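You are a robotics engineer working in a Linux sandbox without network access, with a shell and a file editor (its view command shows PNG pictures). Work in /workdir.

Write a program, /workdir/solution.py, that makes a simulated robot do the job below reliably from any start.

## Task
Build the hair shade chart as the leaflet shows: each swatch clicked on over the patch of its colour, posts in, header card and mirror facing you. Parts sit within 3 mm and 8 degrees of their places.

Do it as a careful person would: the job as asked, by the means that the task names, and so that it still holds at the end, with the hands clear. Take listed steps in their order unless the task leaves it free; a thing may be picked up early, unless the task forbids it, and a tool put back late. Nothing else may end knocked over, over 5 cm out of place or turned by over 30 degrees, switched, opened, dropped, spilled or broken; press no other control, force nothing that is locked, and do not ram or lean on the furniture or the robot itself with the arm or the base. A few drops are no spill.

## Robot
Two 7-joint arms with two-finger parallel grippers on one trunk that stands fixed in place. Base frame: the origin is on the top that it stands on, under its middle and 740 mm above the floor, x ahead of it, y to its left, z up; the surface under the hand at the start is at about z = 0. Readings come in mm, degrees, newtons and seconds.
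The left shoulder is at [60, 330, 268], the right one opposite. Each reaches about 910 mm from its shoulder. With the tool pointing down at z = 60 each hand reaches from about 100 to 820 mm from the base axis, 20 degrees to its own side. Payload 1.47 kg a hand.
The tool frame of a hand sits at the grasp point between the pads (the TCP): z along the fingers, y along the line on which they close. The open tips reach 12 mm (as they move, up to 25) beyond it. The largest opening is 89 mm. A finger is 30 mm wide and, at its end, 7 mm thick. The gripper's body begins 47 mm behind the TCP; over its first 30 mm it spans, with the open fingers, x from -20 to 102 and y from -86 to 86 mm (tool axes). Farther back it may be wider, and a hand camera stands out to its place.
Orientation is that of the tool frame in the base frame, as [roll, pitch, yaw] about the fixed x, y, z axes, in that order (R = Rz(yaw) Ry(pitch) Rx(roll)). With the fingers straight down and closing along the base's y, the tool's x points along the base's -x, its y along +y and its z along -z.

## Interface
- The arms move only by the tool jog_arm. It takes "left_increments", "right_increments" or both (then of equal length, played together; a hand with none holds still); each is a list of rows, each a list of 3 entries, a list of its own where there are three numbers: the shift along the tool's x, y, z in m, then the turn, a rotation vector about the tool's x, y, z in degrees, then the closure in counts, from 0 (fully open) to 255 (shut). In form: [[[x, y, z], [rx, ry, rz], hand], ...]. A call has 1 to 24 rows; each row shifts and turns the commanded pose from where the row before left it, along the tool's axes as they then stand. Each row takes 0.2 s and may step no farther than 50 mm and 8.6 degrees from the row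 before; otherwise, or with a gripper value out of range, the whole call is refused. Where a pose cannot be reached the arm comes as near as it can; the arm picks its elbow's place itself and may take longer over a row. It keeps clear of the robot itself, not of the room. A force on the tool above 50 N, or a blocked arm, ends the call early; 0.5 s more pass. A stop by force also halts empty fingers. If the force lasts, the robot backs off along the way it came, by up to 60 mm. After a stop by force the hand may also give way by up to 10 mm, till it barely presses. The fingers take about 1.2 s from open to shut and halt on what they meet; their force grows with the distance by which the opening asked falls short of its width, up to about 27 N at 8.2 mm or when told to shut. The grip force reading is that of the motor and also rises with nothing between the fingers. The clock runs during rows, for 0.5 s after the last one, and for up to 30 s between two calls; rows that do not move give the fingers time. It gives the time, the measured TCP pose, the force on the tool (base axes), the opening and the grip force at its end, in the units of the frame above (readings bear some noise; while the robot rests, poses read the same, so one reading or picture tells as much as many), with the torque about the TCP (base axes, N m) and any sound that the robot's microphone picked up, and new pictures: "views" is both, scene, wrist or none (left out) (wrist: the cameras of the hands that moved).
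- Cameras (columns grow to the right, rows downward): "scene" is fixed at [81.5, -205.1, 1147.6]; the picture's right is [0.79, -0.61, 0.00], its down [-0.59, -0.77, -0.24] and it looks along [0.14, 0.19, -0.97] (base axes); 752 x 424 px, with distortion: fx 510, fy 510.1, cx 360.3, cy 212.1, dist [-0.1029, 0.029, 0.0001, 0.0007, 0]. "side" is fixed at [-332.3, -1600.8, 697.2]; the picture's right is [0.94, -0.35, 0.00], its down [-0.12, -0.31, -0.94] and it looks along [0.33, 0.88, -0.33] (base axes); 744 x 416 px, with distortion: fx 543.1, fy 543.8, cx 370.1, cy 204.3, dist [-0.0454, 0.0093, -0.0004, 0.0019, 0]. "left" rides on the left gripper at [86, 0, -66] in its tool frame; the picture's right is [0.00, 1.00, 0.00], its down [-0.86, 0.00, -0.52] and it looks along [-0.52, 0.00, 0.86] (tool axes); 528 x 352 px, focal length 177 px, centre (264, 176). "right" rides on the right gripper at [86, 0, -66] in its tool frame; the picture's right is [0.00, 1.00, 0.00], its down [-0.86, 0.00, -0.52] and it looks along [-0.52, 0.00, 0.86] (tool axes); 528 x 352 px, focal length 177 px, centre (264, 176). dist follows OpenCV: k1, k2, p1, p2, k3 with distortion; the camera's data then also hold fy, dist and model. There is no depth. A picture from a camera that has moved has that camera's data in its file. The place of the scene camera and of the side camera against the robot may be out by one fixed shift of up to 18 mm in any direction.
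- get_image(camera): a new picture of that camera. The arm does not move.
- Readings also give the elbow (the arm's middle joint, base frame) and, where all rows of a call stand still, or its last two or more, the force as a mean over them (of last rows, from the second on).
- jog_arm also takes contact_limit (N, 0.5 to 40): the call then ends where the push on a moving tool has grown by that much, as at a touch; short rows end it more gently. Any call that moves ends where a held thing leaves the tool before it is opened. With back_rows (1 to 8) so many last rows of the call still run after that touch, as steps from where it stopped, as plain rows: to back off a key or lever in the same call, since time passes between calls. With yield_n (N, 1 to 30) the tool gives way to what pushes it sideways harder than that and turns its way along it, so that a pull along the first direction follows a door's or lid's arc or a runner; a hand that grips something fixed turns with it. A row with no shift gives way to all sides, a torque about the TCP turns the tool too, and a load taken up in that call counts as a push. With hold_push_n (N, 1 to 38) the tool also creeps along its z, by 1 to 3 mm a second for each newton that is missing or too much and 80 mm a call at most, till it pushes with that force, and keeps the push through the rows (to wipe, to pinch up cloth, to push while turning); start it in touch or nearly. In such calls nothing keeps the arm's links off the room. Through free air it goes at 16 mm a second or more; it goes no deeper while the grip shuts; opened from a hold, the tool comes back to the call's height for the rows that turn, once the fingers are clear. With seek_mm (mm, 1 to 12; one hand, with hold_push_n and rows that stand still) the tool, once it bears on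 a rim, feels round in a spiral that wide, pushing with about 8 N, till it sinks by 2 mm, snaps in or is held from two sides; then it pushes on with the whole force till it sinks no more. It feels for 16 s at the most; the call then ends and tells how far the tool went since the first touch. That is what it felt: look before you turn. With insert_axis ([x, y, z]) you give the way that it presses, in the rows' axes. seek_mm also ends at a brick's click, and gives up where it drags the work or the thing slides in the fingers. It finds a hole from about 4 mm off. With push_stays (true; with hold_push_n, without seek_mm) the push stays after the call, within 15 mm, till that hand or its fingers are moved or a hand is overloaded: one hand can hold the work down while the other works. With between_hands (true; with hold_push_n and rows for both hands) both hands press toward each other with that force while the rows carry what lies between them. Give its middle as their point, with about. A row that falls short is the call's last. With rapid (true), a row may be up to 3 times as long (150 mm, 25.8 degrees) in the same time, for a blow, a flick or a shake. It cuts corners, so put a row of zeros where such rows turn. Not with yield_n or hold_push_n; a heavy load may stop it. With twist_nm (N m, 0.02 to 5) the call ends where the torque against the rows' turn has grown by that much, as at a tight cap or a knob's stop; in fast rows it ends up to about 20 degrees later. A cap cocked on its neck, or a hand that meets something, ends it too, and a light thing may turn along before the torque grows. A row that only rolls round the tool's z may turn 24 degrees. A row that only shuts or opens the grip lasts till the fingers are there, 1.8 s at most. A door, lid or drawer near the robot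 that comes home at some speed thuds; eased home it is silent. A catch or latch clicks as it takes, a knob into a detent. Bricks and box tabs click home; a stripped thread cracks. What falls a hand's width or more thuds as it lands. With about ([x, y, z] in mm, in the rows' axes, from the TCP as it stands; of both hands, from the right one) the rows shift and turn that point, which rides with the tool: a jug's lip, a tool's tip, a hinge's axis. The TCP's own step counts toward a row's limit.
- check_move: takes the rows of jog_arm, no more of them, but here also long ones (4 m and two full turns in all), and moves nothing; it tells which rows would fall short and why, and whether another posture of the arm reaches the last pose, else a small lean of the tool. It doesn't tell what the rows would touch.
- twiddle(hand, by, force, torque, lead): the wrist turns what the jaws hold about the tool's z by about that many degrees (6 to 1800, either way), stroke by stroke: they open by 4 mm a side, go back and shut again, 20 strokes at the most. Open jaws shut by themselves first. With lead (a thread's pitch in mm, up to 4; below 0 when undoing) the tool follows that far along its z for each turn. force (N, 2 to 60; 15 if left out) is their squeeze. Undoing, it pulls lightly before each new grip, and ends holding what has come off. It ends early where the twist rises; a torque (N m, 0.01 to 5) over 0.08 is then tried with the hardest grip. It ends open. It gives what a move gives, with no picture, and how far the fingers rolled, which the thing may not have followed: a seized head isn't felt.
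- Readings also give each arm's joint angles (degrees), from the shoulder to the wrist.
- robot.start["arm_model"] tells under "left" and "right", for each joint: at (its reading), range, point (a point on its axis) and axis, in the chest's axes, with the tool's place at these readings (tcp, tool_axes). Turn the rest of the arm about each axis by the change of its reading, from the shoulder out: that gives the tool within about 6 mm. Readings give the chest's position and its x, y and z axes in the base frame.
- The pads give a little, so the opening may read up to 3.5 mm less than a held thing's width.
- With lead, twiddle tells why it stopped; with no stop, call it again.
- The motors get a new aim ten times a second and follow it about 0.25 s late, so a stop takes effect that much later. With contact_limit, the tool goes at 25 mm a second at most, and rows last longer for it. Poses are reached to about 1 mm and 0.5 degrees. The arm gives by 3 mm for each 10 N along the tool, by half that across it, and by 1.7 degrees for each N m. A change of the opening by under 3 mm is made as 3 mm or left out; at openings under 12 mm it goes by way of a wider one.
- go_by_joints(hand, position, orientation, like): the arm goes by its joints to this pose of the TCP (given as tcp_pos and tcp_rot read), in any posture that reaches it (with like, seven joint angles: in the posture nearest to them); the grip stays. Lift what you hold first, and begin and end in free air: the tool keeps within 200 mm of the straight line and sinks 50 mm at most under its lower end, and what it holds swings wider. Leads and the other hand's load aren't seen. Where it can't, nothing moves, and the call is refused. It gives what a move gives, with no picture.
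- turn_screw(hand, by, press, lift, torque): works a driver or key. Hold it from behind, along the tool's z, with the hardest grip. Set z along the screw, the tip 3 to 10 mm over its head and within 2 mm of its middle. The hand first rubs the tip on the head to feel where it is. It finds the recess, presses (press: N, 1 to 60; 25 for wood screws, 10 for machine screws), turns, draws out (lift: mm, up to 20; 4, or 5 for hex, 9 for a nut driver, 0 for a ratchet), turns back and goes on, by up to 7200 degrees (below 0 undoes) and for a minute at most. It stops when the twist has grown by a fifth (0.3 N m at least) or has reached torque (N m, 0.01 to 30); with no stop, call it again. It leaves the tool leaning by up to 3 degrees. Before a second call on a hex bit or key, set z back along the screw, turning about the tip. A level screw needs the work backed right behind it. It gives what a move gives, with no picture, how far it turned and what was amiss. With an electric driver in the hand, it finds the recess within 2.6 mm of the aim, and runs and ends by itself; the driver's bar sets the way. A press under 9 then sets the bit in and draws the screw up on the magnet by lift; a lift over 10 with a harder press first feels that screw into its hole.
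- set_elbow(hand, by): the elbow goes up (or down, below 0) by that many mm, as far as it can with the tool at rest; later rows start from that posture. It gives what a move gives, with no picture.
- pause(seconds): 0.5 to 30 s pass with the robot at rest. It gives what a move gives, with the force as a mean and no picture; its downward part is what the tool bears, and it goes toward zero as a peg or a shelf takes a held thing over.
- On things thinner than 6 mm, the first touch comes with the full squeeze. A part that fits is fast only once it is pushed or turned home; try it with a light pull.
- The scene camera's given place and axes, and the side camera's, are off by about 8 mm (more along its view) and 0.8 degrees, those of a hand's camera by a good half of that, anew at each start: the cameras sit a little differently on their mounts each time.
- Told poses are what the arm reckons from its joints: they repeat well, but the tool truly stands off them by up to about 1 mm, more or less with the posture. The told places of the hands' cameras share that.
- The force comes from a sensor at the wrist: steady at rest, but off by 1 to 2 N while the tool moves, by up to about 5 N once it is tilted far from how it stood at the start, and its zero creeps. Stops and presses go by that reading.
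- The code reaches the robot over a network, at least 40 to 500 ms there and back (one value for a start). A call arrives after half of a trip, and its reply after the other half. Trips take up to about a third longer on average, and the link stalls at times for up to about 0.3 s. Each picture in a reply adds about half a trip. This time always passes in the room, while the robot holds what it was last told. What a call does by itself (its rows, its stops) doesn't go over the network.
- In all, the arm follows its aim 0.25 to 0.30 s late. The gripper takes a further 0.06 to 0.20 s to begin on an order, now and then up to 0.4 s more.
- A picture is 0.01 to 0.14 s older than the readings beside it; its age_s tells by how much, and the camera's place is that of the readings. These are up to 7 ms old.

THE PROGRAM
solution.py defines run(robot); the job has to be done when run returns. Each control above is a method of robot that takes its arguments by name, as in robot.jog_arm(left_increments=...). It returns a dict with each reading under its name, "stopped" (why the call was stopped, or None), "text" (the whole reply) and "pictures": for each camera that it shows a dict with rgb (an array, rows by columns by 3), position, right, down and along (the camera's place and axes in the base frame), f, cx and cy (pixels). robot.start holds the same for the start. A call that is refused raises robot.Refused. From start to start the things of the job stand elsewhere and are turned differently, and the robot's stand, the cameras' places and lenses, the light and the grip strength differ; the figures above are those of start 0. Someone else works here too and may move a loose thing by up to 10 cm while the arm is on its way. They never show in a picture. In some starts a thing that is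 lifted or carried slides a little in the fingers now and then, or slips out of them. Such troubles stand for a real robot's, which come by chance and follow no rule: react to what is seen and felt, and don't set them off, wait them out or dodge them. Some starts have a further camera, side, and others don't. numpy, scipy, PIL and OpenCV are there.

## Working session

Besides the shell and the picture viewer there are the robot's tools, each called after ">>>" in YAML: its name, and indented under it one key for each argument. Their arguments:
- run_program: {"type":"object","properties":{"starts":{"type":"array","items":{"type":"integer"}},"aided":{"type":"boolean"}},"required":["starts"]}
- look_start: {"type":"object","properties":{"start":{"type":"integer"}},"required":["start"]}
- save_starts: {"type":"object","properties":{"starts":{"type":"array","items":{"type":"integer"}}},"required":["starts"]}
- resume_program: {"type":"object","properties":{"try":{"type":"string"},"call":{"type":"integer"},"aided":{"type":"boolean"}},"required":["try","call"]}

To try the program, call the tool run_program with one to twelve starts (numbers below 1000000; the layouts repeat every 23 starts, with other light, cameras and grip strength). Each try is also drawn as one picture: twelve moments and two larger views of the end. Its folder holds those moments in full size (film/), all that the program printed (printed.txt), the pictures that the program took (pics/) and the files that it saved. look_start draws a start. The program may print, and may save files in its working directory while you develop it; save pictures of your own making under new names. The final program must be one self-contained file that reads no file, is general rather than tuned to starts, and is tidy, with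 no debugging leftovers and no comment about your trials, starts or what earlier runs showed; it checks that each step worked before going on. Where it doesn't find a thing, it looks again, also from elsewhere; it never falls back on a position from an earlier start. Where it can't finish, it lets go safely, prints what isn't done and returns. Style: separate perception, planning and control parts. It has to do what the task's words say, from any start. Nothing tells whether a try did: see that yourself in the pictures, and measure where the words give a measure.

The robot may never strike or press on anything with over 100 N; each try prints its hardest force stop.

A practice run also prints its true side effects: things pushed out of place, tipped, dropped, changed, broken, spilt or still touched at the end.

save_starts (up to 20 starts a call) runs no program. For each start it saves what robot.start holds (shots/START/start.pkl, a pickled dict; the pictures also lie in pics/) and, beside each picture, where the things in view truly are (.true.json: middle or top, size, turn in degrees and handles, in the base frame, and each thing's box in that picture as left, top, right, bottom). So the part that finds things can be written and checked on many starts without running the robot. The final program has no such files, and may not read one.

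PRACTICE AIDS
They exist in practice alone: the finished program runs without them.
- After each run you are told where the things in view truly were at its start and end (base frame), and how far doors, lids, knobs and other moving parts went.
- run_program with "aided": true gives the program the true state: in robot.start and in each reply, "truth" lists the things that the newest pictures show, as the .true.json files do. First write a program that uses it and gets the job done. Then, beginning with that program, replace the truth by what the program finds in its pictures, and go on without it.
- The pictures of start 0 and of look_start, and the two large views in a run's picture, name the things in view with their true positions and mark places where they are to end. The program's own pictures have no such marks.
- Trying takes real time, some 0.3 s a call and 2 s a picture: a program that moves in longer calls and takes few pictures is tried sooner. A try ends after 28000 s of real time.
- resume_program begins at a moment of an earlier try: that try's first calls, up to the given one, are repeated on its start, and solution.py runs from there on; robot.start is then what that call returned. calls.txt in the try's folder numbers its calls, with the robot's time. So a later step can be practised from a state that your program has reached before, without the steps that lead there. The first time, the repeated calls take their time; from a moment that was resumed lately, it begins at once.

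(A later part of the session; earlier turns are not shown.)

View /workdir/runs/043_start107/film.png

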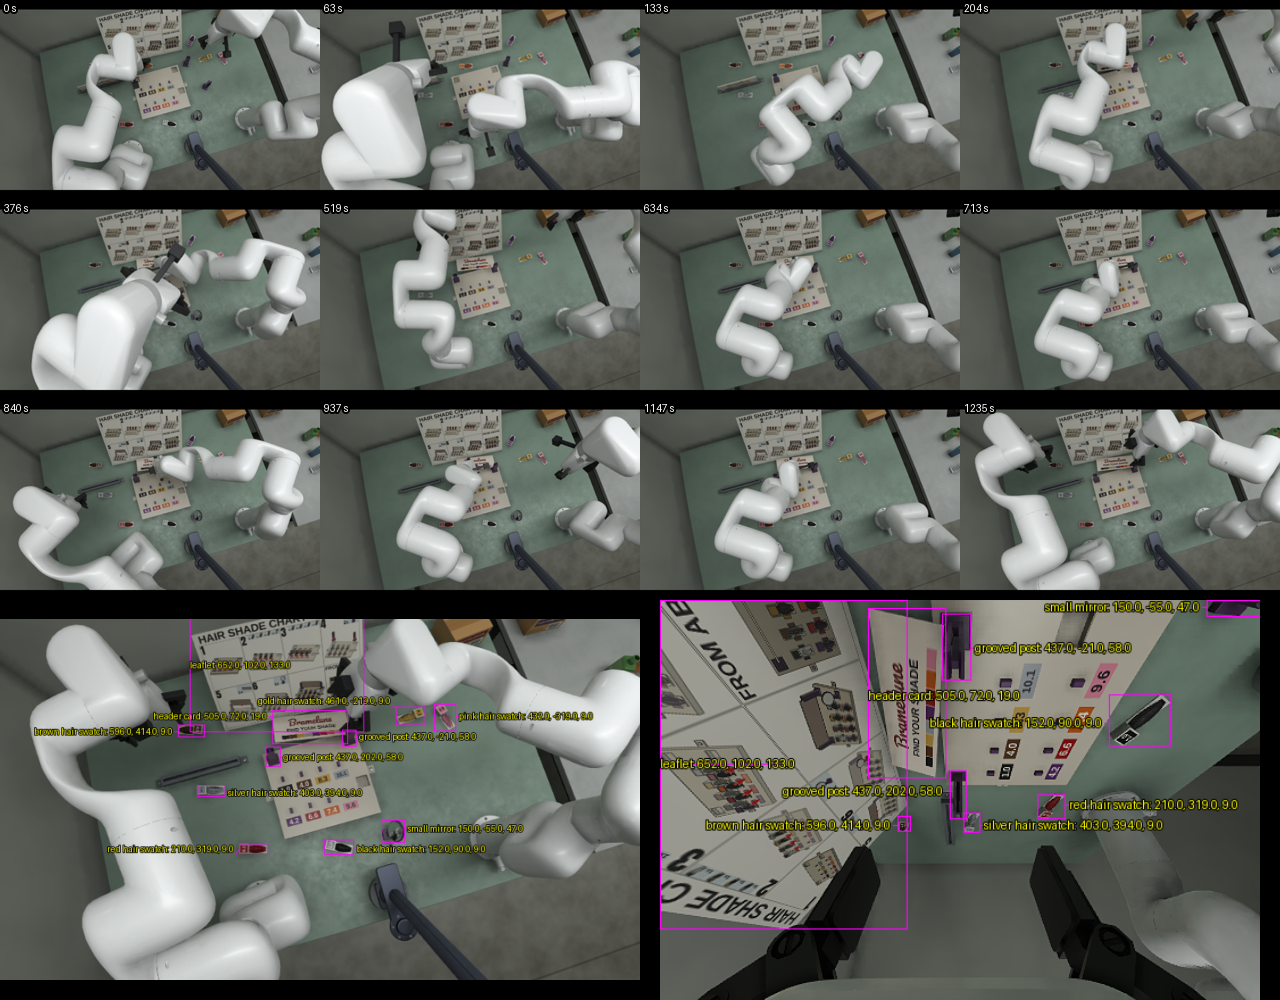

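```bash
cd /workdir; cat src/e_planning.py src/f_planner.py
```

```text
# =============================================================================
# Planning
# =============================================================================

CAMERA_MOUNT = shift(86, 0, -66) @ turn(y=-31.1) @ turn(z=90)  # the hand's camera in the tool frame
DOWN = turn(y=180)  # fingers down, closing along y
GAZE = turn(y=-18) @ DOWN @ turn(z=90)  # a camera that has what lies below it clear of the fingers
OPEN = 88.8
ELBOWS = (0, -35, 35, -70, 70)  # angles of the third joint that are tried
FOLDS = ((-45, 0, 125, 0, 100), (-15, 0, 105, 0, 90), (-40, 0, 90, 0, 100))  # joints 2 to 6 of an arm held high
MAST = np.concatenate([beads(*capsule) for capsule in MAST_CAPSULES])


@dataclass(eq=False)
class Viewpoint:
    arm: 'Arm'
    posture: np.ndarray
    camera: np.ndarray


class Arm:
    """The joints and the body of one arm.  Postures are given as rows of seven angles."""

    def __init__(self, side, start):
        model = start['arm_model'][side]
        chest = shift(*start['chest position'])
        chest[:3, :3] = np.array(start['chest axes']).T
        self.side, self.rest, self.limits = side, np.array(model['at']), np.array(model['range'])
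        self.points, self.axes = carry(chest, model['point']), unit(np.array(model['axis']) @ chest[:3, :3].T)
        self.tcp = shift(*model['tcp'])
        self.tcp[:3, :3] = Rotation.from_matrix(np.array(model['tool_axes']).T).as_matrix()
        self.tcp = chest @ self.tcp
        self.spins = np.zeros((7, 4, 4))
        for spin, point, axis in zip(self.spins, self.points, self.axes):
            spin[:3, :3] = np.cross(np.eye(3), axis)
            spin[:3, 3] = np.cross(point, axis)
        self.foot, self.sense = self.points[0] * [1, 1, 0], np.sign(self.axes[0, 2])
        upright = self.frames(np.zeros((1, 7)))[0]
        spheres, links = [], []
        for link, *capsule in ARM_CAPSULES:
            for *centre, radius in beads(*capsule):
                spheres.append([*carry(inverse(upright[link]), self.foot + np.multiply(centre, [1, self.sense, 1])), radius])
                links.append(link)
        self.spheres, self.links = np.array(spheres), np.array(links)
        self.posture, self.opening, self.load = self.rest, OPEN, None  # kept up to date by the control

    def frames(self, postures):
        """How each link has moved from the posture of the arm's model."""
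        angles = np.radians(postures - self.rest)[..., None, None]
        steps = np.eye(4) + np.sin(angles) * self.spins + (1 - np.cos(angles)) * (self.spins @ self.spins)
        frames = [np.broadcast_to(np.eye(4), steps[:, 0].shape)]
        for joint in range(7):
            frames.append(frames[-1] @ steps[:, joint])
        return np.stack(frames, 1)

    def tool(self, postures):
        return self.frames(postures)[:, -1] @ self.tcp

    def body(self, postures, opening, load=None):
        """Centres, radii and link numbers of the spheres of the arm, the hand and its load (link 8)."""
        hand = hand_spheres(opening)
        load = np.zeros((0, 4)) if load is None else load
        carried = np.r_[hand, load]
        centres = np.r_[self.spheres[:, :3], carry(self.tcp, carried[:, :3])]
        links = np.r_[self.links, np.full(len(hand), 7), np.full(len(load), 8)]
        frames = self.frames(postures)
        moved = [centres[links == link] @ frames[:, min(link, 7), :3, :3].swapaxes(1, 2) + frames[:, min(link, 7), None, :3, 3]
                 for link in range(9)]
        return np.concatenate(moved, 1), np.r_[self.spheres[:, 3], carried[:, 3]], links

    def spheres_now(self, first, last):
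        """The larger spheres (x, y, z, radius) of some links of the arm as it stands."""
        centres, radii, links = self.body(self.posture[None], self.opening, self.load)
        return np.c_[centres[0], radii][(links >= first) & (links <= last) & ((radii > 5) | (links == 8))]

    def seeds(self, poses, elbow):
        """Postures with the elbow up from which to search for these tool poses."""
        wrist = poses[:, :3, 3] - 250 * poses[:, :3, 2] - self.foot
        postures = np.tile([0.0, 0, 0, 110, 0, 70, 0], (len(poses), 1))
        postures[:, 0], postures[:, 2] = self.sense * np.degrees(np.arctan2(wrist[:, 1], wrist[:, 0])) - 0.7 * elbow, elbow
        across = np.einsum('nij,ni->nj', self.tool(postures)[:, :3, :3], poses[:, :3, 0])
        roll = np.sign(self.axes[6] @ self.tcp[:3, 2])
        postures[:, 6] = roll * np.degrees(np.arctan2(across[:, 1], across[:, 0]))
        return postures

    def solve(self, poses, seeds):
        """Postures for tool poses with the third joint as in the seeds, and which of them are good."""
        postures, errors = np.array(seeds, float), np.full(len(poses), np.inf)
        for _ in range(30):
            busy = np.flatnonzero(errors > 0.1)
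            if not len(busy):
                break
            frames = self.frames(postures[busy])
            tool, goal = frames[:, -1] @ self.tcp, poses[busy]
            axes = (frames[:, :7, :3, :3] @ self.axes[:, :, None])[..., 0]
            points = (frames[:, :7, :3, :3] @ self.points[:, :, None])[..., 0] + frames[:, :7, :3, 3]
            effect = np.concatenate([np.cross(axes, tool[:, None, :3, 3] - points), 250 * axes], -1)
            effect[:, 2] = 0
            miss = np.c_[goal[:, :3, 3] - tool[:, :3, 3], 125 * np.cross(tool[:, :3, :3], goal[:, :3, :3], axis=1).sum(2)]
            errors[busy] = np.linalg.norm((goal - tool)[:, :3] * [100, 100, 100, 1], axis=(1, 2))
            step = np.degrees(effect @ np.linalg.solve(effect.swapaxes(1, 2) @ effect + 100 * np.eye(6), miss[..., None]))[..., 0]
            postures[busy] += step * 25 / np.maximum(np.abs(step).max(1, keepdims=True), 25)
        postures[:, 6] = (postures[:, 6] + 180) % 360 - 180
        return postures, (errors < 1) & (self.slack(postures) > 10)

    def slack(self, postures):
        """How many degrees the nearest joint limit is away."""
        return np.minimum(postures - self.limits[:, 0], self.limits[:, 1] - postures).min(-1)

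    def dependable(self, postures):
        """Which postures the robot takes as they are given.  Leaning far back, it may choose an elbow of its own."""
        return (self.slack(postures) > 12) & (postures[:, 1] > -46)

    @contextmanager
    def supposed_at(self, posture):
        actual, self.posture = self.posture, posture
        try:
            yield
        finally:
            self.posture = actual


def way_through(postures):
    return np.concatenate([np.linspace(*ends, 4) for ends in zip(postures, postures[1:])])


class Planner:
    """Finds postures and ways that keep the arms clear of the room and of each other."""

    MARGIN, AMPLE = 12.0, 24.0  # what a hand or its load keeps free in passing: at the least, and where it can

    def __init__(self, world, arms):
        self.world, self.arms, self.chance = world, arms, np.random.default_rng(0)
        self.trunk = np.concatenate([MAST] + [np.add(ARM_BASE, [*arm.foot, 0]) for arm in arms])

    def other(self, arm):
        return self.arms[arm is self.arms[0]]

    def trunk_gap(self, points):
        return (cdist(points, self.trunk[:, :3]) - self.trunk[:, 3]).min(1)

    def clearances(self, arm, postures, opening, load=None, touched=(), alone=False):
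        """In each posture the free distances to the floor, to the things, to the rest of the robot and to the arm itself.

        The fingers and the load may come near the touched things, if any, and then
        near the floor too, and the load near the trunk.  When alone, the other arm
        counts as parked away.
        """
        centres, radii, links = arm.body(postures, opening, load)
        fine = (links == 8) | (radii < 6)
        radii = radii + np.where(links < 7, 10, np.where(fine, 0, 3))
        moving, inner, outer = links >= 3, links <= 2, links >= 5
        lenient = fine & bool(touched)
        to_floor = (centres[..., 2] - radii)[:, moving & ~lenient] - self.world.floor
        to_things = np.hstack([self.world.gap(centres[:, chosen], ignore) - radii[chosen]
                               for chosen, ignore in ((lenient, touched), (moving & ~lenient, ()))])
        other = self.other(arm)
        fixed = np.r_[self.trunk, other.spheres_now(0, 1), other.spheres_now(2, 0 if alone else 8) + [0, 0, 0, 15]]
        to_robot = (cdist(centres[:, moving].reshape(-1, 3), fixed[:, :3]) - fixed[:, 3]).min(1).reshape(len(postures), -1)
        to_robot -= radii[moving] + np.where(links[moving] == 8, -15 * bool(touched), 6)
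        to_own = (np.linalg.norm(centres[:, outer, None] - centres[:, None, inner], axis=-1) - radii[inner]).min(2)
        return np.stack([gaps.min(1) for gaps in (to_floor, to_things, to_robot, to_own - radii[outer] + 8)], 1)

    def clearance(self, *arguments, **options):
        return self.clearances(*arguments, **options).min(1)

    def free_postures(self, arm, poses):
        """For each pose of the open hand the plainest posture that leaves the other arm room, and which poses have one."""
        found, done = np.zeros((len(poses), 7)), np.zeros(len(poses), bool)
        near = np.linalg.norm(poses[:, :3, 3] - 150 * poses[:, :3, 2] - arm.points[1], axis=1) < 800
        for elbow in ELBOWS:
            left = np.flatnonzero(near & ~done)
            postures, good = arm.solve(poses[left], arm.seeds(poses[left], elbow))
            if good.any():
                centres, radii, _ = arm.body(postures[good], OPEN)
                from_shoulder = (np.linalg.norm(centres - self.other(arm).points[1], axis=-1) - radii).min(1)
                good[good] = (self.clearance(arm, postures[good], OPEN, alone=True) > self.MARGIN) & (from_shoulder > 120)
            found[left[good]], done[left[good]] = postures[good], True
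        return found, done

    @staticmethod
    def travel(first, second):
        return np.linalg.norm((first - second) * [1, 1, 0.7, 0.7, 0.4, 0.4, 0.3], axis=-1)

    def passable(self, arm, first, second, margin):
        """Whether the straight way by the joints is clear; near its ends it need only get no tighter."""
        postures = np.linspace(first, second, int(self.travel(first, second)) + 3)
        clear = self.clearances(arm, postures, arm.opening, arm.load)
        gone = np.r_[0, np.linalg.norm(np.diff(arm.tool(postures)[:, :3, 3], axis=0), axis=1).cumsum()][:, None]
        needed = np.minimum(margin, np.minimum(clear[0] + 0.1 * gone, clear[-1] + 0.1 * (gone[-1] - gone)))
        return (clear > needed - 2).all()

    def route(self, arm, goal):
        """Easy steps (arm, posture) that lead an arm to a goal; None if there are none."""
        if self.clearance(arm, goal[None], arm.opening, arm.load)[0] < -6:
            return None
        ends = np.array([arm.posture, goal])
        offsets = [(0, 0, rise) for rise in (50, 110, 200, 300)] + [(x, y, 60) for x, y in circle(60, 6)]
        beside, good = arm.solve(np.array([shift(*offset) @ tool for offset in offsets for tool in arm.tool(ends)]),
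                                 np.tile(ends, (len(offsets), 1)))
        folded = [np.r_[turned, shape, ends[:, 6].mean()] for turned in np.linspace(*ends[:, 0], 3) for shape in FOLDS]
        stops = np.r_[beside[good], folded]
        scattered = self.chance.normal(stops[self.chance.integers(len(stops), size=120)], (30, 20, 25, 20, 20, 20, 20))
        way = (self.shortest_way(arm, ends, stops, self.AMPLE) or self.shortest_way(arm, ends, stops, self.MARGIN)
               or self.shortest_way(arm, ends, np.r_[stops, scattered], self.MARGIN))
        return way and [(arm, posture) for step in zip(way, way[1:]) for posture in self.split(arm, *step)]

    def shortest_way(self, arm, ends, stops, margin):
        """A list of postures from one end to the other by way of some of the stops; None if none is found."""
        stops = np.r_[ends, stops[arm.dependable(stops) & (self.clearance(arm, stops, arm.opening, arm.load) > margin)]]
        costs, tried = self.travel(stops[:, None], stops) + 20, set()
        while len(tried) < 200:
            lengths, before = dijkstra(costs, indices=0, return_predecessors=True)
            if np.isinf(lengths[1]):
                break
            way = [1]
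            while way[0]:
                way.insert(0, before[way[0]])
            for step in zip(way, way[1:]):
                if step not in tried:
                    tried.add(step)
                    if not self.passable(arm, *stops[list(step)], margin):
                        costs[step] = costs[step[::-1]] = np.inf
                        break
            else:
                return list(stops[way])
        return None

    def split(self, arm, first, second):
        """Halve a step until the tool stays near its straight line."""
        path = arm.tool(np.linspace(first, second, 9))[:, :3, 3]
        bulge = np.linalg.norm(path - np.linspace(path[0], path[-1], 9), axis=1).max()
        if bulge < 130 and path[:, 2].min() > path[[0, -1], 2].min() - 30:
            return [second]
        middle = (first + second) / 2
        return self.split(arm, first, middle) + self.split(arm, middle, second)

    def room(self, arm, postures, others):
        """How far the spheres of the other arm, in each of its postures, stay from an arm in all of its own."""
        centres, radii, _ = arm.body(np.asarray(postures), OPEN, arm.load)
        other_centres, other_radii, links = self.other(arm).body(np.asarray(others), OPEN)
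        big, other_big = radii > 6, (links >= 2) & (other_radii > 6)
        gaps = cdist(other_centres[:, other_big].reshape(-1, 3), centres[:, big].reshape(-1, 3)) - np.tile(radii[big], len(postures))
        return gaps.min(1).reshape(len(others), -1) - other_radii[other_big]

    def parkings(self, arm):
        """Postures in which an arm can wait, held high."""
        parkings = np.array([np.r_[turned, shape, 0] for turned in range(-150, 91, 20) for shape in FOLDS])
        return parkings[self.clearance(arm, parkings, OPEN, arm.load, alone=True) > self.MARGIN]

    def best_parkings(self, idle, postures):
        """Parkings that leave the other arm room in some postures and on its way through them, the best one first."""
        arm, parkings = self.other(idle), self.parkings(idle)
        at_work = self.room(arm, postures, parkings).min(1).clip(max=60)
        on_way = self.room(arm, way_through([arm.posture, *postures]), parkings).clip(max=220)
        crowding = 30 * np.log(np.exp(-on_way / 30).mean(1))
        return parkings[np.argsort(0.2 * self.travel(parkings, idle.posture) + crowding - 5 * at_work)]

    def ways_to_park(self, arm, parkings):
        """The parkings that an arm can reach, each with the steps that take it there."""
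        for parking in parkings:
            steps = [] if self.travel(parking, arm.posture) < 8 else self.route(arm, parking)
            if steps is not None:
                yield parking if steps else arm.posture, steps

    def moves(self, arm, postures, room):
        """Steps that bring an arm to the first of some postures with room around all of them; None if there are none.

        If need be the other arm is parked, and before that this one, where it hems the other in.
        """
        idle = self.other(arm)
        now, on_way, at_work = (self.room(arm, way, [idle.posture]).min()
                                for way in ([arm.posture], way_through([arm.posture, postures[0]]), postures))
        steps = at_work >= room and on_way >= min(now - 5, room) and self.route(arm, postures[0])
        if steps:
            return steps
        asides = list(self.best_parkings(arm, [idle.posture])[:2])
        for aside, first in self.ways_to_park(arm, asides + [arm.posture] if now < 90 else [arm.posture] + asides):
            with arm.supposed_at(aside):
                for parking, second in self.ways_to_park(idle, [*self.best_parkings(idle, postures)[:4], idle.posture]):
                    with idle.supposed_at(parking):
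                        steps = self.route(arm, postures[0])
                    if steps:
                        return first + second + steps
        return None

    def viewpoints(self, cameras, arms):
        """The postures that bring the camera of one of the arms to some of these poses."""
        options = []
        for arm in arms:
            postures, good = self.free_postures(arm, cameras @ inverse(CAMERA_MOUNT))
            options += [Viewpoint(arm, posture, camera) for posture, camera in zip(postures[good], cameras[good])]
        return options

    def high_viewpoints(self):
        """Views down on the table from above everything that stands on it."""
        places = grid(np.arange(-100, 800, 150), np.arange(-750, 751, 150))
        return self.viewpoints(np.array([flat(x, y, yaw) @ shift(z=420) @ GAZE for x, y in places[self.world.inside(places) > 60]
                                         for yaw in range(0, 360, 60)]), self.arms)

    def viewpoints_on(self, points, arms, distances, slants):
        """Views from all round that show most of what can be seen of some points, a little above the picture's middle."""
        cameras = [shift(*points.mean(0)) @ turn(z=yaw) @ turn(y=-slant) @ shift(z=distance) @ GAZE
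                   for yaw, distance, slant in grid(range(0, 360, 30), distances, slants)]
        shown = {view: self.in_sight(view, points).sum() for view in self.viewpoints(np.array(cameras), arms)}
        return [view for view in shown if shown[view] > 0.7 * max(shown.values())]

    def in_sight(self, view, points):
        """Which points a viewpoint will show, clear of the fingers, the robot's body and the large things."""
        seen = carry(inverse(view.camera), points)
        across, down = seen[:, :2].T / np.maximum(seen[:, 2], 1)
        centres, radii, links = view.arm.body(view.posture[None], OPEN)
        spheres = np.r_[np.c_[centres[0], radii][links < 7], self.other(view.arm).spheres_now(0, 1), MAST]
        eye = view.camera[:3, 3]
        framed = (np.abs(across) < 1.4) & (down > -0.92) & (down < 0.12)
        return framed & ~blocked(eye, unit(points - eye), spheres) & ~self.world.hides(eye, points)
```

```bash
cd /workdir; cat src/g_grips.py src/h_control.py
```

```text
# ---- gripping and carrying parts --------------------------------------------

class Grip:
    """A pinch on a part: at the origin of a frame, along its y, with the hand leaning about that line."""

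    def __init__(self, frame, width, lean, cost, play=15):
        self.tool = frame @ turn(y=lean) @ DOWN @ shift(z=10 - finger_tip(width))
        self.width, self.cost = width, cost + (lean / 12) ** 2
        self.skew = np.eye(4)  # how the part may turn as the fingers close on it
        self.tolerance = 2.5  # how far from the width they may come to rest
        self.opening, self.release = (width + play, max(width + 8, 16)) if width else (0, 0)

    def hover(self, pose, rise=None):
        """The tool backed away from the part; by default until it is above all small things."""
        tool = pose @ self.tool
        tip = carry(tool, (0, 0, finger_tip(self.width)))
        way_out = unit([0, 0, 1] - tool[2, 1] * tool[:3, 1])  # upwards along the pads
        return shift(*way_out * (max(60, (122 - tip[2]) / way_out[2]) if rise is None else rise)) @ tool


def grips(frame, width, leans, cost=0.0, play=15):
    """Pinches with the camera on either side."""
    return [Grip(frame @ turn(z=yaw), width, lean, cost, play) for yaw in (0, 180) for lean in leans]


def lowest_corner(lean):
    """Where the leaning fingers reach lowest, in the frame of their grip."""
    return carry(turn(y=lean), (15 * np.sign(lean), 0, -10))


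def swatch_grips(leans, cost=0.0, play=15):
    """The head is held by its sides, with the fingertips just above its underside."""
    return [grip for lean in leans for grip in grips(shift(z=3 - lowest_corner(lean)[2]) @ turn(z=90), 26, [lean], cost, play)]


def post_grips(yaw, width, cost):
    """The column is held by the middle of the fingers or, where room is scarce, by their leading halves."""
    frame = shift(z=72) @ turn(z=yaw)
    return grips(frame, width, LEANS, cost) + [Grip(frame @ turn(z=side) @ shift(9 * np.sign(lean), 0, 8), width, lean, cost + 5, 10)
                                               for side in (0, 180) for lean in LEANS[1:]]


def touches(spot, cost):
    """The tips of the shut fingers on the origin of a frame."""
    return [Grip(spot @ turn(z=yaw) @ shift(*-lowest_corner(lean)), 0, lean, cost)
            for lean in LEANS[:7] for yaw in range(0, 360, 45)]


LEANS = (0, 15, -15, 28, -28, 40, -40, 52)
GRIPS = {
    SWATCH: swatch_grips(LEANS) + swatch_grips(LEANS[:5], cost=8, play=8),
    POST: post_grips(0, 16, cost=0) + post_grips(90, 20, cost=1),
    MIRROR: grips(shift(*DISC[:3, 3]) @ turn(z=90), 58, LEANS) + grips(DISC @ shift(z=10), 8, LEANS, cost=6, play=24),
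    CARD: [grip for along in (0, -40, 40) for grip in grips(shift(along, 0, 66), 5, LEANS[:5], abs(along) / 5, play=27)]}
PRESSES = touches(shift(z=18), 0)  # on a swatch's head
DRAGS = PRESSES + touches(shift(0, -32, 14), 14)  # on its head or on its hair
FEET = [(x, y, 6, 9) for x, y in grid((-8, 8), (-8, 8))]
FILLINGS = {SWATCH: beads((0, 0, 9), (0, -50, 9), 15),
            POST: np.r_[beads((0, 0, 30), (0, 0, 96), 13), FEET],
            MIRROR: np.r_[[(*DISC[:3, 3], 30), (0, 0, 28, 12)], FEET],
            CARD: np.concatenate([beads((-102, 0, z), (102, 0, z), 8) for z in (6, 42, 79)])}
LIFTS = {SWATCH: 52, POST: 52, MIRROR: 52, CARD: 105}  # how high above its place a part is carried


# Where a fallen part can be pinched: a frame with the fingers closing along y, the width, and spots (x, z) of the faces.
HEAD_SIDE, HEAD_TOP = [grid(np.linspace(-12, 12, 9), np.linspace(-high, high, 9)) for high in (8, 12)]
COLUMN = grid((-6, 0, 6), np.linspace(-10, 10, 5))
PINCHES = {SWATCH: ((shift(z=9) @ turn(z=90), 26, HEAD_SIDE), (shift(z=9), 26, HEAD_SIDE), (shift(z=9) @ turn(x=90), 18, HEAD_TOP)),
           POST: [(shift(z=z) @ turn(z=yaw), width, COLUMN) for z in (76, 36) for yaw, width in ((0, 16), (90, 20))],
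           MIRROR: ((DISC @ turn(z=90), 58, grid(np.linspace(-3, 3, 5), (-3, 0, 3))),
                    (shift(z=6) @ turn(z=90), 29.6, grid(np.linspace(-14, 14, 9), (-5, 0, 5))))}
OVERHANGS = {MIRROR: 58}  # the width that the fingers have to rise past when they leave a part
# The tilts at which a fallen part is let go, the best first.  A swatch that lies on its side or upside down is first
# stood on its head's end, and a mirror on its face is first laid on its back.  Some tilts leave it to settle by itself.
RIGHTINGS = {SWATCH: ([np.eye(4), turn(x=-35)], [turn(x=-98), turn(x=-90) @ turn(z=10), turn(x=-90) @ turn(z=-10)]),
             POST: ([np.eye(4)],), MIRROR: ([np.eye(4)], [turn(x=-125)])}


def load_of(solid, held):
    """Spheres in the tool frame that fill a part which sits in the hand with a pose."""
    return np.c_[carry(held, FILLINGS[solid][:, :3]), FILLINGS[solid][:, 3]]


@dataclass
class Reach:
    """How a hand comes down on a part and lifts it."""
    cost: float
    postures: np.ndarray  # from hovering (first) by the grip to the lifted part (last)


@dataclass
class Transfer:
    cost: float
    arm: Arm
    grip: Grip
    goal: np.ndarray
    pick: Reach
    place: Reach


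class Errand:
    """Plans how a part gets to its goal: directly, or by way of a stop where it is gripped anew."""

    EASY = 18.0  # a transfer that costs no more is taken as it is
    RISKY = 75.0  # one that costs more is a last resort

    def __init__(self, planner, part, failed=()):
        self.planner, self.world, self.part, self.failed = planner, planner.world, part, list(failed)
        self.reaches = {}
        self.parkings = {arm: planner.parkings(planner.other(arm)) for arm in planner.arms}

    def reach(self, arm, grip, pose, opening):
        key = arm, grip, pose.tobytes(), opening
        if key not in self.reaches:
            self.reaches[key] = self.find_reach(arm, grip, pose, opening)
        return self.reaches[key]

    def find_reach(self, arm, grip, pose, opening):
        part, board = self.part, self.world.board
        top, bottom = grip.hover(pose), grip.hover(pose, 0)
        tools = np.array([shift(*share * (top - bottom)[:3, 3]) @ bottom for share in (1, 0.7, 0.45, 0.2, 0)]
                         + [shift(z=share * LIFTS[part.solid]) @ bottom for share in (0.5, 1)])
        edges = carry(pose, part.solid.samples[::2, :3])
        touched = [part, board] if edges[:, 2].min() > SOCKET_FLOOR - 2 else [part]
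        holders = touched + [thing for thing in self.world.things if thing.gap(edges).min() < 4]
        load, best = load_of(part.solid, inverse(grip.tool)) if grip.width else None, None
        for elbow in ELBOWS:
            if best and best.cost <= abs(elbow) / 12:
                break
            postures, good = arm.solve(tools, arm.seeds(tools, elbow))
            if good.all() and np.ptp(postures, axis=0).max() < 60:
                clear = min(self.planner.clearance(arm, postures[:5], opening, None, touched, alone=True).min(),
                            self.planner.clearance(arm, postures[5:], grip.width, load, holders, alone=True).min() + 5,
                            self.planner.room(arm, postures[::2], self.parkings[arm]).min(1).max() - 30)
                cost = abs(elbow) / 12 + 2 * max(0, 9 - clear) + 0.5 * max(0, 25 - arm.slack(postures).min())
                if clear > 1 and (not best or cost < best.cost):
                    best = Reach(cost, postures)
        return best

    def direct(self, start, goals, choices, limit=np.inf):
        """The cheapest transfer from a pose to one of some goals; None if there is none within a cost."""
        options = [(grip.cost + 6 * self.failed.count((arm, grip)) + np.linalg.norm(start[:3, 3] - arm.foot) / 400, arm, grip)
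                   for arm in self.planner.arms for grip in choices]
        best = None
        for cost, arm, grip in sorted(options, key=lambda option: option[0]):
            pick = cost < limit and self.reach(arm, grip, start @ grip.skew, grip.opening)
            for goal in goals if pick and cost + pick.cost < limit else ():
                place = self.reach(arm, grip, goal, grip.release)
                total = cost + pick.cost + place.cost if place else np.inf
                if total < limit:
                    best, limit = Transfer(total, arm, grip, goal, pick, place), total
        return best

    def room_around(self, places, level=0):
        """The free distance around places on the table or on the board, the part itself aside."""
        points = np.c_[places[:, :2], np.full(len(places), level + 9)]
        return np.minimum(self.world.room(points, level, self.part), self.planner.trunk_gap(points))

    def free_stops(self, tilt=np.eye(4)):
        """Poses of the part with room all round, those near it and near the board first."""
        places = grid(*[np.arange(low, high, 30) for low, high in zip(self.world.outline.min(0), self.world.outline.max(0))])
        room = np.minimum(self.room_around(places), cdist(places, [arm.foot[:2] for arm in self.planner.arms]).min(1) - 150)
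        away = cdist(places, [self.part.pose[:2, 3], self.world.board.pose[:2, 3]]).sum(1)
        spots = []
        for index in np.argsort(away - 8 * np.minimum(room, 90)):
            if room[index] > 55 and all(np.linalg.norm(places[index] - spot) > 90 for spot in spots):
                spots.append(places[index])
        return [flat(*spot, heading(self.part.pose) + yaw) @ resting(self.part.solid, tilt)
                for spot in spots[:8] for yaw in (0, 45, -45, 90, -90, 135, -135, 180)]

    def drag_stops(self):
        """Poses to which the part can be dragged in a straight line, the roomiest first."""
        part, stops = self.part, []
        level = BOARD_TOP if part.corners[:, 2].min() > 12 else 0
        outline, middle = carry(part.pose, part.solid.samples[::5, :3])[:, :2], carry(part.pose, part.solid.middle)[:2]
        room = self.room_around(outline, level).min()
        for step in np.concatenate([circle(length, 16) for length in (15, 30, 55, 80)]):
            rooms = [self.room_around(outline + share * step, level).min() for share in np.linspace(0.2, 1, 5)]
            borne = not level or self.world.board.gap(np.r_[middle + step, BOARD_TOP / 2]) < -8
            if borne and min(rooms) > min(room - (3 if part.fallen else 0.5), 8):
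                luck = self.planner.chance.exponential(6 * len(self.failed[1:]))
                stops.append((np.linalg.norm(step) / 5 - rooms[-1] + luck, shift(*step) @ part.pose))
        return [stop for _, stop in sorted(stops, key=itemgetter(0))]

    def detour(self, best, stops, choices, goals=None):
        """A much cheaper transfer than the best so far, to a stop from where the part is easy to take to its goals, or just to take."""
        limit = best.cost - 5 if best else np.inf
        for stop in stops:
            if limit < self.EASY:
                break
            first = self.direct(self.part.pose, [stop], choices, limit)
            if first and self.direct(stop, goals or [stop], GRIPS[self.part.solid], self.EASY - 4):
                best, limit = first, first.cost - 5
        return best

    def best_pinch(self, start, end, frame, width, face, lean, play):
        """The grip with a lean that covers most of a face, with the hand clear at the start and at the end; else None."""
        options = [Grip(frame @ turn(y=lean) @ shift(aside, 0, back) @ turn(y=-lean), width, lean, (15 - play) / 2, play)
                   for aside, back in grid((0, -6, 6, -12, 12, -16, 16), np.arange(-2, 25, 1.5))]
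        tools = np.array([grip.tool for grip in options])
        on_pads = (face - tools[:, None, :3, 3]) @ tools[:, :3, :3] - [0, 0, finger_tip(width) - 16]
        covered = (np.abs(on_pads[..., ::2]) < (14, 15)).all(2).mean(1)
        hand = np.r_[hand_spheres(width + 2), hand_spheres(width + play)]
        needed = hand[:, 3] + np.where(hand[:, 3] < 6, 2, 5)
        for index in np.argsort(-covered, kind='stable')[:np.count_nonzero(covered > 0.06)]:
            centres = carry(tools[index], hand[:, :3])
            first, last = carry(start, centres), carry(end, centres)
            if ((np.minimum(first[:, 2], last[:, 2]) > needed).all() and (self.part.solid.gap(centres) > hand[:, 3] - 0.5).all()
                    and (np.minimum(self.world.gap(first, [self.part]), self.planner.trunk_gap(first) - 9) > needed).all()):
                options[index].cost += 20 * (1 - covered[index]) + 2 / covered[index] - 2
                return options[index]
        return None

    def pinches(self, start, end, frame, width, spots, plays):
        """Grips on one pair of faces that can take the part from one pose to another."""
        face, found = carry(frame, np.insert(spots, 1, 0, axis=1)), []
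        for pinch in (frame, frame @ turn(z=180)):
            first, last = (np.degrees(np.arctan2(*(pose @ pinch)[2, [0, 2]])) for pose in (start, end))
            for lean, play in grid((0, -15, 15, -25, 25, -33, 33, -45, 45, -56, 56), plays):
                last_lean = (first + lean - last + 180) % 360 - 180
                grip = abs(last_lean) < 86 and self.best_pinch(start, end, pinch @ turn(y=first), width, face, lean, play)
                if grip:
                    grip.cost += (last_lean / 16) ** 2 + self.planner.chance.exponential(3 * len(self.failed[1:]))
                    grip.release = max(grip.release, OVERHANGS.get(self.part.solid, 0) + 8)
                    found.append(grip)
        return found

    def turning_grips(self, start, tilt):
        """Grips that can take the part from a pose and set it on the table with a tilt.

        Where the faces to be pinched stand askew, the fingers may also close level.  They
        then turn the part, or hold it by its edges, so that it rights itself when let go.
        """
        end, found = resting(self.part.solid, tilt), []
        for frame, width, spots in PINCHES[self.part.solid]:
            upwards = (start @ frame)[2, :3]
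            if abs(upwards[1]) < 0.75 and abs((end @ frame)[2, 1]) < 0.01:
                found += self.pinches(start, end, frame, width, spots, (15, 8))
                roll = np.degrees(np.arcsin(upwards[1]))
                skew = frame @ turn(*roll * unit(np.cross(upwards, (0, 1, 0)))) @ inverse(frame)
                for grip in self.pinches(start @ skew, end, frame, width, spots, [15]) if abs(roll) > 8 else ():
                    grip.skew, grip.cost, grip.tolerance = skew, grip.cost + abs(roll) / 8, 2.5 + abs(roll) / 5
                    grip.release += 7
                    found.append(grip)
        return sorted(found, key=lambda grip: grip.cost)[:12]

    def righting(self, start):
        """A transfer that leaves a fallen part on the table, upright or nearer to it; None if there is none."""
        best = None
        for tilts in RIGHTINGS[self.part.solid]:
            for tilt in tilts:
                limit = best.cost if best else np.inf
                best = self.direct(start, self.free_stops(tilt), self.turning_grips(start, tilt), limit) or best
            if best and best.cost < self.RISKY:
                break
        return best

    def can_take(self, pose, tilt):
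        return any(self.reach(arm, grip, pose @ grip.skew, grip.opening)
                   for grip in self.turning_grips(pose, tilt) for arm in self.planner.arms)

    def shifting(self, tilt):
        """A transfer that takes a fallen part as it lies to where it can be righted; None if there is none."""
        choices = self.turning_grips(self.part.pose, tilt)
        for stop in self.free_stops(tilt):
            first = self.direct(self.part.pose, [stop], choices)
            if first and self.righting(stop):
                return first
        return None

    def freeing(self, tilt):
        """A drag that takes a fallen part to where the fingers fit round it, else anywhere; None if there is none."""
        start, solid, fallback = self.part.pose, self.part.solid, None
        above = shift(z=100) @ shift(*(start @ PINCHES[solid][0][0])[:3, 3])
        depth = solid.entry((inverse(start) @ above)[:3, 3], -start[2, :3])
        choices = touches(inverse(start) @ above @ shift(z=-depth), 0)
        for stop in self.drag_stops():
            drag = self.direct(start, [stop], choices)
            if drag and self.can_take(stop, tilt):
                return drag
            fallback = fallback or drag
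        return fallback

    def recovery(self):
        """The next transfer of a fallen part; None if there is none."""
        start = self.part.pose
        tilt = max(LYING[self.part.solid], key=lambda tilt: tilt[2, :3] @ start[2, :3])
        return self.righting(start) or self.shifting(tilt) or self.freeing(tilt)

    def plan(self, goals):
        """The next transfer of the part; None if it cannot be brought to any of the goals."""
        solid, start = self.part.solid, self.part.pose
        if self.part.fitted:
            return self.direct(start, [start], PRESSES)
        if solid is CARD:
            return self.direct(start, goals, GRIPS[CARD])
        if self.part.fallen:
            return self.recovery()
        best = self.detour(self.direct(start, goals, GRIPS[solid]), self.free_stops(), GRIPS[solid], goals)
        if not best or best.cost > self.EASY + 5:
            best = self.detour(best, self.free_stops(), self.turning_grips(start, np.eye(4)), goals)
        return self.detour(best, self.drag_stops(), DRAGS) if solid is SWATCH else best


# =============================================================================
# Control
# =============================================================================


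class Trouble(Exception):
    """A step did not work out; what it was after may be tried again."""


class Hand:
    """Moves one arm and reads its sensors."""

    WIDTHS, COUNTS = (0, 4.8, 15.6, 26.4, 36.4, 54.4, 71.6, OPEN), (255, 240, 210, 180, 150, 100, 50, 0)

    def __init__(self, rig, arm):
        self.rig, self.arm, self.side = rig, arm, arm.side
        self.closure = 0
        self.camera_error = np.eye(4)
        self.aim = self.pose  # the pose that the arm was last told

    def reading(self, name):
        return np.array(self.rig.reply[f'{self.side}_{name}'], float)

    @property
    def pose(self):
        pose = shift(*self.reading('tcp_pos'))
        pose[:3, :3] = Rotation.from_euler('xyz', self.reading('tcp_rot'), degrees=True).as_matrix()
        return pose

    def go_by_joints(self, posture):
        """Go straight by the joints; tells whether the robot took the call."""
        goal = self.arm.tool(posture[None])[0]
        angles = Rotation.from_matrix(goal[:3, :3]).as_euler('xyz', degrees=True)
        try:
            stopped = self.rig.call('go_by_joints', hand=self.side, position=goal[:3, 3].tolist(),
                                    orientation=angles.tolist(), like=posture.tolist())['stopped']
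        except self.rig.robot.Refused:
            return False
        self.aim = self.pose if stopped else goal
        if stopped:
            raise Trouble(f'the {self.side} arm was stopped on its way')
        return True

    def go(self, posture):
        """Go to a posture.  Where the robot refuses, go part of the way, and the rest by rows; turn back if they fall short."""
        for share in (0.5, 0.5, None):
            if self.go_by_joints(posture):
                return
            if share:
                self.go_by_joints(self.arm.posture + share * (posture - self.arm.posture))
        start = self.aim
        steps = int(np.abs(posture - self.arm.posture).sum() / 3) + 2
        if not self.follow(self.arm.tool(np.linspace(self.arm.posture, posture, steps)[1:])):
            self.feel(start)
            raise Trouble(f'the {self.side} arm cannot get to where it should')

    def jog(self, steps, **options):
        """Play rows of jog_arm, each given as a shift and a rotation vector."""
        rows = [[(step[:3] / 1000).tolist(), step[3:].tolist(), self.closure] for step in steps]
        return self.rig.call('jog_arm', **{f'{self.side}_increments': rows}, **options)

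    def follow(self, poses, **options):
        """Go through poses that lie close together; tells whether the hand got to the last without being stopped."""
        steps = [untwist(inverse(before) @ after) for before, after in zip([self.aim, *poses], poses)]
        arrived = all(not self.jog(steps[first:first + 24], **options)['stopped'] for first in range(0, len(steps), 24))
        arrived = arrived and not any('out of reach' in key for key in self.rig.reply) and apart(self.pose, poses[-1])[0] < 5
        self.aim = poses[-1] if arrived else self.pose
        return arrived

    def feel(self, goal, stride=30.0, **options):
        """Go straight towards a pose; tells whether the hand got there."""
        step = untwist(inverse(self.aim) @ goal)
        count = int(max(np.linalg.norm(step[:3]) / stride, np.linalg.norm(step[3:]) / 6)) + 1
        return self.follow([self.aim @ twist(step * (done + 1) / count) for done in range(count)], **options)

    def move(self, goal, stride=30.0, **options):
        if not self.feel(goal, stride, **options):
            raise Trouble(f'the {self.side} hand was stopped')

    def push(self, force, steps, **options):
        """Play rows while pushing straight down, then aim at where the hand has come to; gives the last upward force."""
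        reply = self.jog(steps, hold_push_n=force, insert_axis=(-self.aim[2, :3]).tolist(), **options)
        reached, self.aim = self.reading('force')[2], self.pose
        if not reply['stopped']:
            self.go_by_joints(self.arm.posture)
        return reached

    def press(self, force, **options):
        return self.push(force, np.zeros((8, 6)), **options)

    def set_opening(self, width):
        closure = int(np.interp(width, self.WIDTHS, self.COUNTS))
        if closure != self.closure:
            self.closure = closure
            self.jog(np.zeros((1, 6)))

    def picture(self):
        shot = self.rig.robot.get_image(camera=self.side)['pictures'][self.side]
        return self.rig.picture(shot, self)


class Rig:
    """The robot: both hands, and the planner that keeps them clear."""

    def __init__(self, robot, world):
        self.robot, self.reply = robot, robot.start
        self.sounds = ''  # what has been heard since this was last cleared
        arms = [Arm(side, robot.start) for side in ('left', 'right')]
        self.hands = {arm: Hand(self, arm) for arm in arms}
        self.planner = Planner(world, arms)
        self.take(robot.start)

    def take(self, reply):
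        self.reply, self.sounds = reply, self.sounds + str(reply.get('heard', ''))
        for arm, hand in self.hands.items():
            arm.posture, arm.opening = hand.reading('joint angles'), float(hand.reading('gripper_width'))
        return reply

    def call(self, name, **arguments):
        return self.take(getattr(self.robot, name)(**arguments))

    def picture(self, shot, hand=None):
        """Make a picture from a shot of a hand's camera, or of a fixed one."""
        spheres = [arm.spheres_now(0, 6 if other is hand else 7) for arm, other in self.hands.items()]
        pieces = [carry(other.pose, corners) for arm, other in self.hands.items() for corners in hand_pieces(arm.opening)]
        return Picture(shot, hand and hand.side, np.concatenate([MAST, *spheres]), pieces,
                       hand.camera_error if hand else np.eye(4))

    def overview(self):
        return self.picture(self.robot.get_image(camera='scene')['pictures']['scene'])

    def travel(self, plan):
        """Take the steps that a function plans, planning anew where the robot strays; tells whether there was a way."""
        for _ in range(4):
            steps = plan()
            if not steps:
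                break
            for done, (arm, posture) in enumerate(steps, 1):
                self.hands[arm].go(posture)
                if done == len(steps):
                    return True
                if self.planner.travel(posture, arm.posture) > 20:
                    break
        return False

    def bring(self, arm, *postures, room=60):
        """Bring an arm to the first of some postures, with room around all of them."""
        if not self.travel(partial(self.planner.moves, arm, postures, room)):
            raise Trouble(f'there is no clear way for the {arm.side} arm')
```

```bash
cd /workdir; cat src/i_lookout.py
```

```text
class Lookout:
    """Moves the hands' cameras about and keeps the world up to date."""

    def __init__(self, rig, world):
        self.rig, self.planner, self.world = rig, rig.planner, world
        self.missing = []  # parts that were sought in vain
        self.overview = rig.picture(rig.robot.start['pictures']['scene'])  # shows the leaflet where the world has it

    def rise(self):
        """Take the hands straight up, and keep them above everything on the table."""
        self.world.floor = self.world.TALLEST
        for hand in self.rig.hands.values():
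            hand.feel(shift(z=max(0, self.world.floor + 40 - hand.pose[2, 3])) @ hand.pose)

    def visit(self, view):
        """A picture from a viewpoint; None if it cannot be reached."""
        hand = self.rig.hands[view.arm]
        try:
            hand.set_opening(OPEN)
            self.rig.bring(view.arm, view.posture, room=120)
        except Trouble:
            return None
        return hand.picture()

    def scan(self, spots=None):
        """Pictures from on high until each spot, by default of the whole table, has been seen from two places."""
        if spots is None:
            spots = grid(np.arange(-150, 900, 35), np.arange(-850, 851, 35), [0])
            spots = spots[cdist(spots, [arm.foot for arm in self.planner.arms]).min(1) < 780]

        def near(eye):
            return np.linalg.norm(spots[:, :2] - eye[:2], axis=1) < 430

        def gain(view):
            seen = sum((shown * (1 + (np.linalg.norm(eye - view.camera[:3, 3]) < 140)) for eye, shown in covered), 0)
            return (sights[view] * wanted * np.maximum(2 - seen, 0)).sum() - self.planner.travel(view.posture, view.arm.posture) / 20

        sights = {view: self.planner.in_sight(view, spots) & near(view.camera[:3, 3]) for view in self.planner.high_viewpoints()}
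        pictures, covered = [], []
        while sights and len(pictures) < 14:
            wanted = self.world.inside(spots) > 10
            view = max(sights, key=gain)
            if gain(view) < 15:
                break
            del sights[view]
            picture = self.visit(view)
            if picture:
                self.world.widen(picture)
                pictures.append(picture)
                covered.append((picture.eye, picture.shows(picture.project(spots)) & near(picture.eye)))
        return pictures

    def look_at(self, points, count, arms=None, distances=(230, 300), slants=(15, 35), front=None):
        """Pictures of some points from directions that differ as much as they can; from their front, if they have one."""
        def merit(view):
            novelty = min([apart(view.camera, picture.pose)[1] for picture in pictures] + [120])
            return novelty - self.planner.travel(view.posture, view.arm.posture) / 4 - view.camera[2, 3] / 10

        views, pictures = self.planner.viewpoints_on(points, arms or self.planner.arms, distances, slants), []
        views = [view for view in views if front is None or unit(view.camera[:3, 3] - points.mean(0)) @ front > 0.35] or views
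        for _ in range(count + 3):
            if views and len(pictures) < count:
                view = max(views, key=merit)
                views.remove(view)
                pictures += filter(None, [self.visit(view)])
        return pictures

    def calibrate(self, pictures):
        """Find how each camera sits on its hand, and correct the pictures and the board's pose."""
        board, steps = self.world.board, []
        for hand in self.rig.hands.values():
            own = [picture for picture in pictures if picture.side == hand.side]
            error, pose, met = calibrate(board.pose, own)
            if met > 0.7:
                hand.camera_error = error
                steps.append(untwist(inverse(board.pose) @ pose))
                for picture in own:
                    picture.mount(error)
        if steps:
            board.pose = board.pose @ twist(np.mean(steps, 0))

    def find_furniture(self, pictures):
        """Start the world anew with the board, the leaflet, and the rack with the card."""
        world = self.world
        pose = find_board(world, pictures)
        if pose is None:
            raise Trouble('the board was not found')
        world.board = Thing('board', BOARD, pose)
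        world.things = [world.board]
        self.calibrate(pictures)
        for name, solid in (('leaflet', LEAFLET), ('rack', RACK)):
            pose = find_large(world, pictures, solid)
            if pose is None:
                raise Trouble(f'the {name} was not found')
            world.things.append(Thing(name, solid, pose))
        world.leaflet, world.rack = world.things[1:]
        pose = find_racked_card(world, pictures)
        if pose is None:
            raise Trouble('the header card was not found')
        world.things.append(Thing('header card', CARD, pose))

    def survey(self):
        """Find everything on the table; gives the pictures that were taken."""
        world, start = self.world, self.rig.robot.start['pictures']
        pictures = [self.rig.picture(start[hand.side], hand) for hand in self.rig.hands.values()]
        for picture in pictures + [self.overview]:
            world.widen(picture)
        self.rise()
        for attempts_left in (2, 1, 0):
            pictures += self.scan()
            try:
                self.find_furniture(pictures)
            except Trouble:
                if attempts_left:
                    continue
                raise
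            parts = find_parts(world, pictures)
            if len(parts) == sum(PART_COUNTS.values()):
                break
        world.things += parts
        world.things += find_clutter(world, pictures)
        world.floor = 0
        spots = carry(world.board.pose, [(*patch, BOARD_TOP) for patch in PATCHES + POST_SOCKETS])
        for arm in self.planner.arms:
            pictures += self.look_at(spots, 3, [arm])
        self.calibrate(pictures)
        for part in parts:
            part.pose = refine(part.solid, part.pose, pictures, reaches=FINE, others=world.besides(part))[0]
            part.colour = colour_of(part.solid, part.pose, pictures)
        return pictures

    def look_around(self, place, reach, distances):
        """Three pictures of the table around a place."""
        pictures = self.look_at(place * [1, 1, 0] + grid((-reach, 0, reach), (-reach, 0, reach), [10]), 3, distances=distances)
        for picture in pictures:
            register(self.world, picture)
        return pictures

    def locate(self, part, lost):
        """Seek a part around its last place, then everywhere; gives its pose, or None, and the pictures.

        A faint find counts where the part was before, or if both searches make it.
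        Other parts whose places turn out to be empty are added to the lost ones.
        """
        world, guess, faint = self.world, replace(part), []
        for around in (carry(part.pose, part.solid.middle), None):
            pictures = self.scan() if around is None else self.look_around(around, 90, (280, 350))
            for closer in (False, True):
                lost += world.missed_in(pictures)
                world.things = world.besides(*lost)
                guess.pose, met = find_stray(world, pictures, guess, around)
                needed = 0.6 if alike(guess.pose, part.pose, 4, 8) else 0.68 if closer else 0.8
                if met > needed and (closer or not guess.fallen):
                    return guess.pose, pictures
                if not closer:
                    around = carry(guess.pose, part.solid.middle)
                    pictures = self.look_around(around, 40, (190, 240)) + pictures[:3]
            faint += [guess.pose] * bool(met > 0.5)
        return guess.pose if len(faint) == 2 and alike(*faint, 4, 8) else None, pictures

    def locate_card(self):
        """Seek the card in its rack and at the posts; gives its pose, or None, and the pictures."""
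        world = self.world
        for slot, find in ((world.rack.pose @ CARD_SLOT, find_racked_card), (world.board.pose @ CARD_SEAT, find_dropped_card)):
            pictures = self.look_at(carry(slot, CARD.corners), 3, distances=(300, 380), slants=(35, 50), front=-slot[:3, 1])
            for picture in pictures:
                register(world, picture)
            pose = find(world, pictures)
            if pose is not None:
                break
        return pose, pictures

    def leaflet_moved(self):
        leaflet, now = self.world.leaflet, self.rig.overview()
        same = sameness(leaflet, self.overview, now)
        if same > 0.7:
            self.overview = max(self.overview, now, key=lambda picture: in_view(leaflet, picture).sum())
        return same < 0.3

    def locate_leaflet(self):
        world, leaflet = self.world, self.world.leaflet
        self.rise()
        world.things.remove(leaflet)
        pose = find_large(world, self.scan(), LEAFLET)
        leaflet.pose = leaflet.pose if pose is None else pose
        world.things.append(leaflet)
        world.floor, self.overview = 0, self.rig.overview()

    def search(self, lost):
        """Find loose parts again; those that are not found are dropped from the world."""
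        world, lost = self.world, list(lost)
        world.things, world.floor = world.besides(*lost), POST_HEIGHT + 25
        while lost:
            part = lost[0]
            pose, pictures = self.locate_card() if part.solid is CARD else self.locate(part, lost)
            if pose is not None and part.solid is SWATCH and pose[2, 2] > 0.8:
                colour = colour_of(SWATCH, pose, pictures)
                part = min((other for other in lost + self.missing if other.solid is SWATCH),
                           key=lambda other: np.linalg.norm((other.colour - colour) * [0.3, 1, 1]))
            lost, self.missing = ([other for other in parts if other is not part] for parts in (lost, self.missing))
            part.pose, part.seen, part.fitted = part.pose if pose is None else pose, pose, False
            (self.missing if pose is None else world.things).append(part)
        world.floor = 0

    def confirm(self, part, picture):
        """Check in a close picture that a part and its neighbours are still where they were, else find them."""
        world, pose = self.world, part.pose
        lost = world.missed_in([picture])
        if part.solid is CARD:
            pose = refine(CARD, pose, [picture], (2, 1, 0, 2, 0, 0.5), FINE, pose, world.besides(part))[0]
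        elif picture.shows(picture.project(part.corners)).mean() > 0.6:
            turns = (0, 90) if part.solid is POST and not part.fallen else (0,)
            others = world.before(part, [picture]) if part.fallen else world.besides(part)
            pose, met = best_turn(part.solid, pose, [picture], turns, others=others)
            lost += [part] * bool(met < (0.4 if part.fallen else 0.55) and part not in lost)
        if lost:
            self.search(lost)
            return False
        part.pose, planned = pose, part.pose
        return alike(pose, planned, 6, 8)

    def inspect(self, parts):
        """Look at fitted parts from several sides, and find again those that do not sit in their places."""
        pictures = self.look_at(np.concatenate([part.corners for part in parts]), 3, distances=(300, 380))
        for picture in pictures:
            register(self.world, picture)
        self.search([part for part in parts if not sits(self.world, part, pictures)])
```

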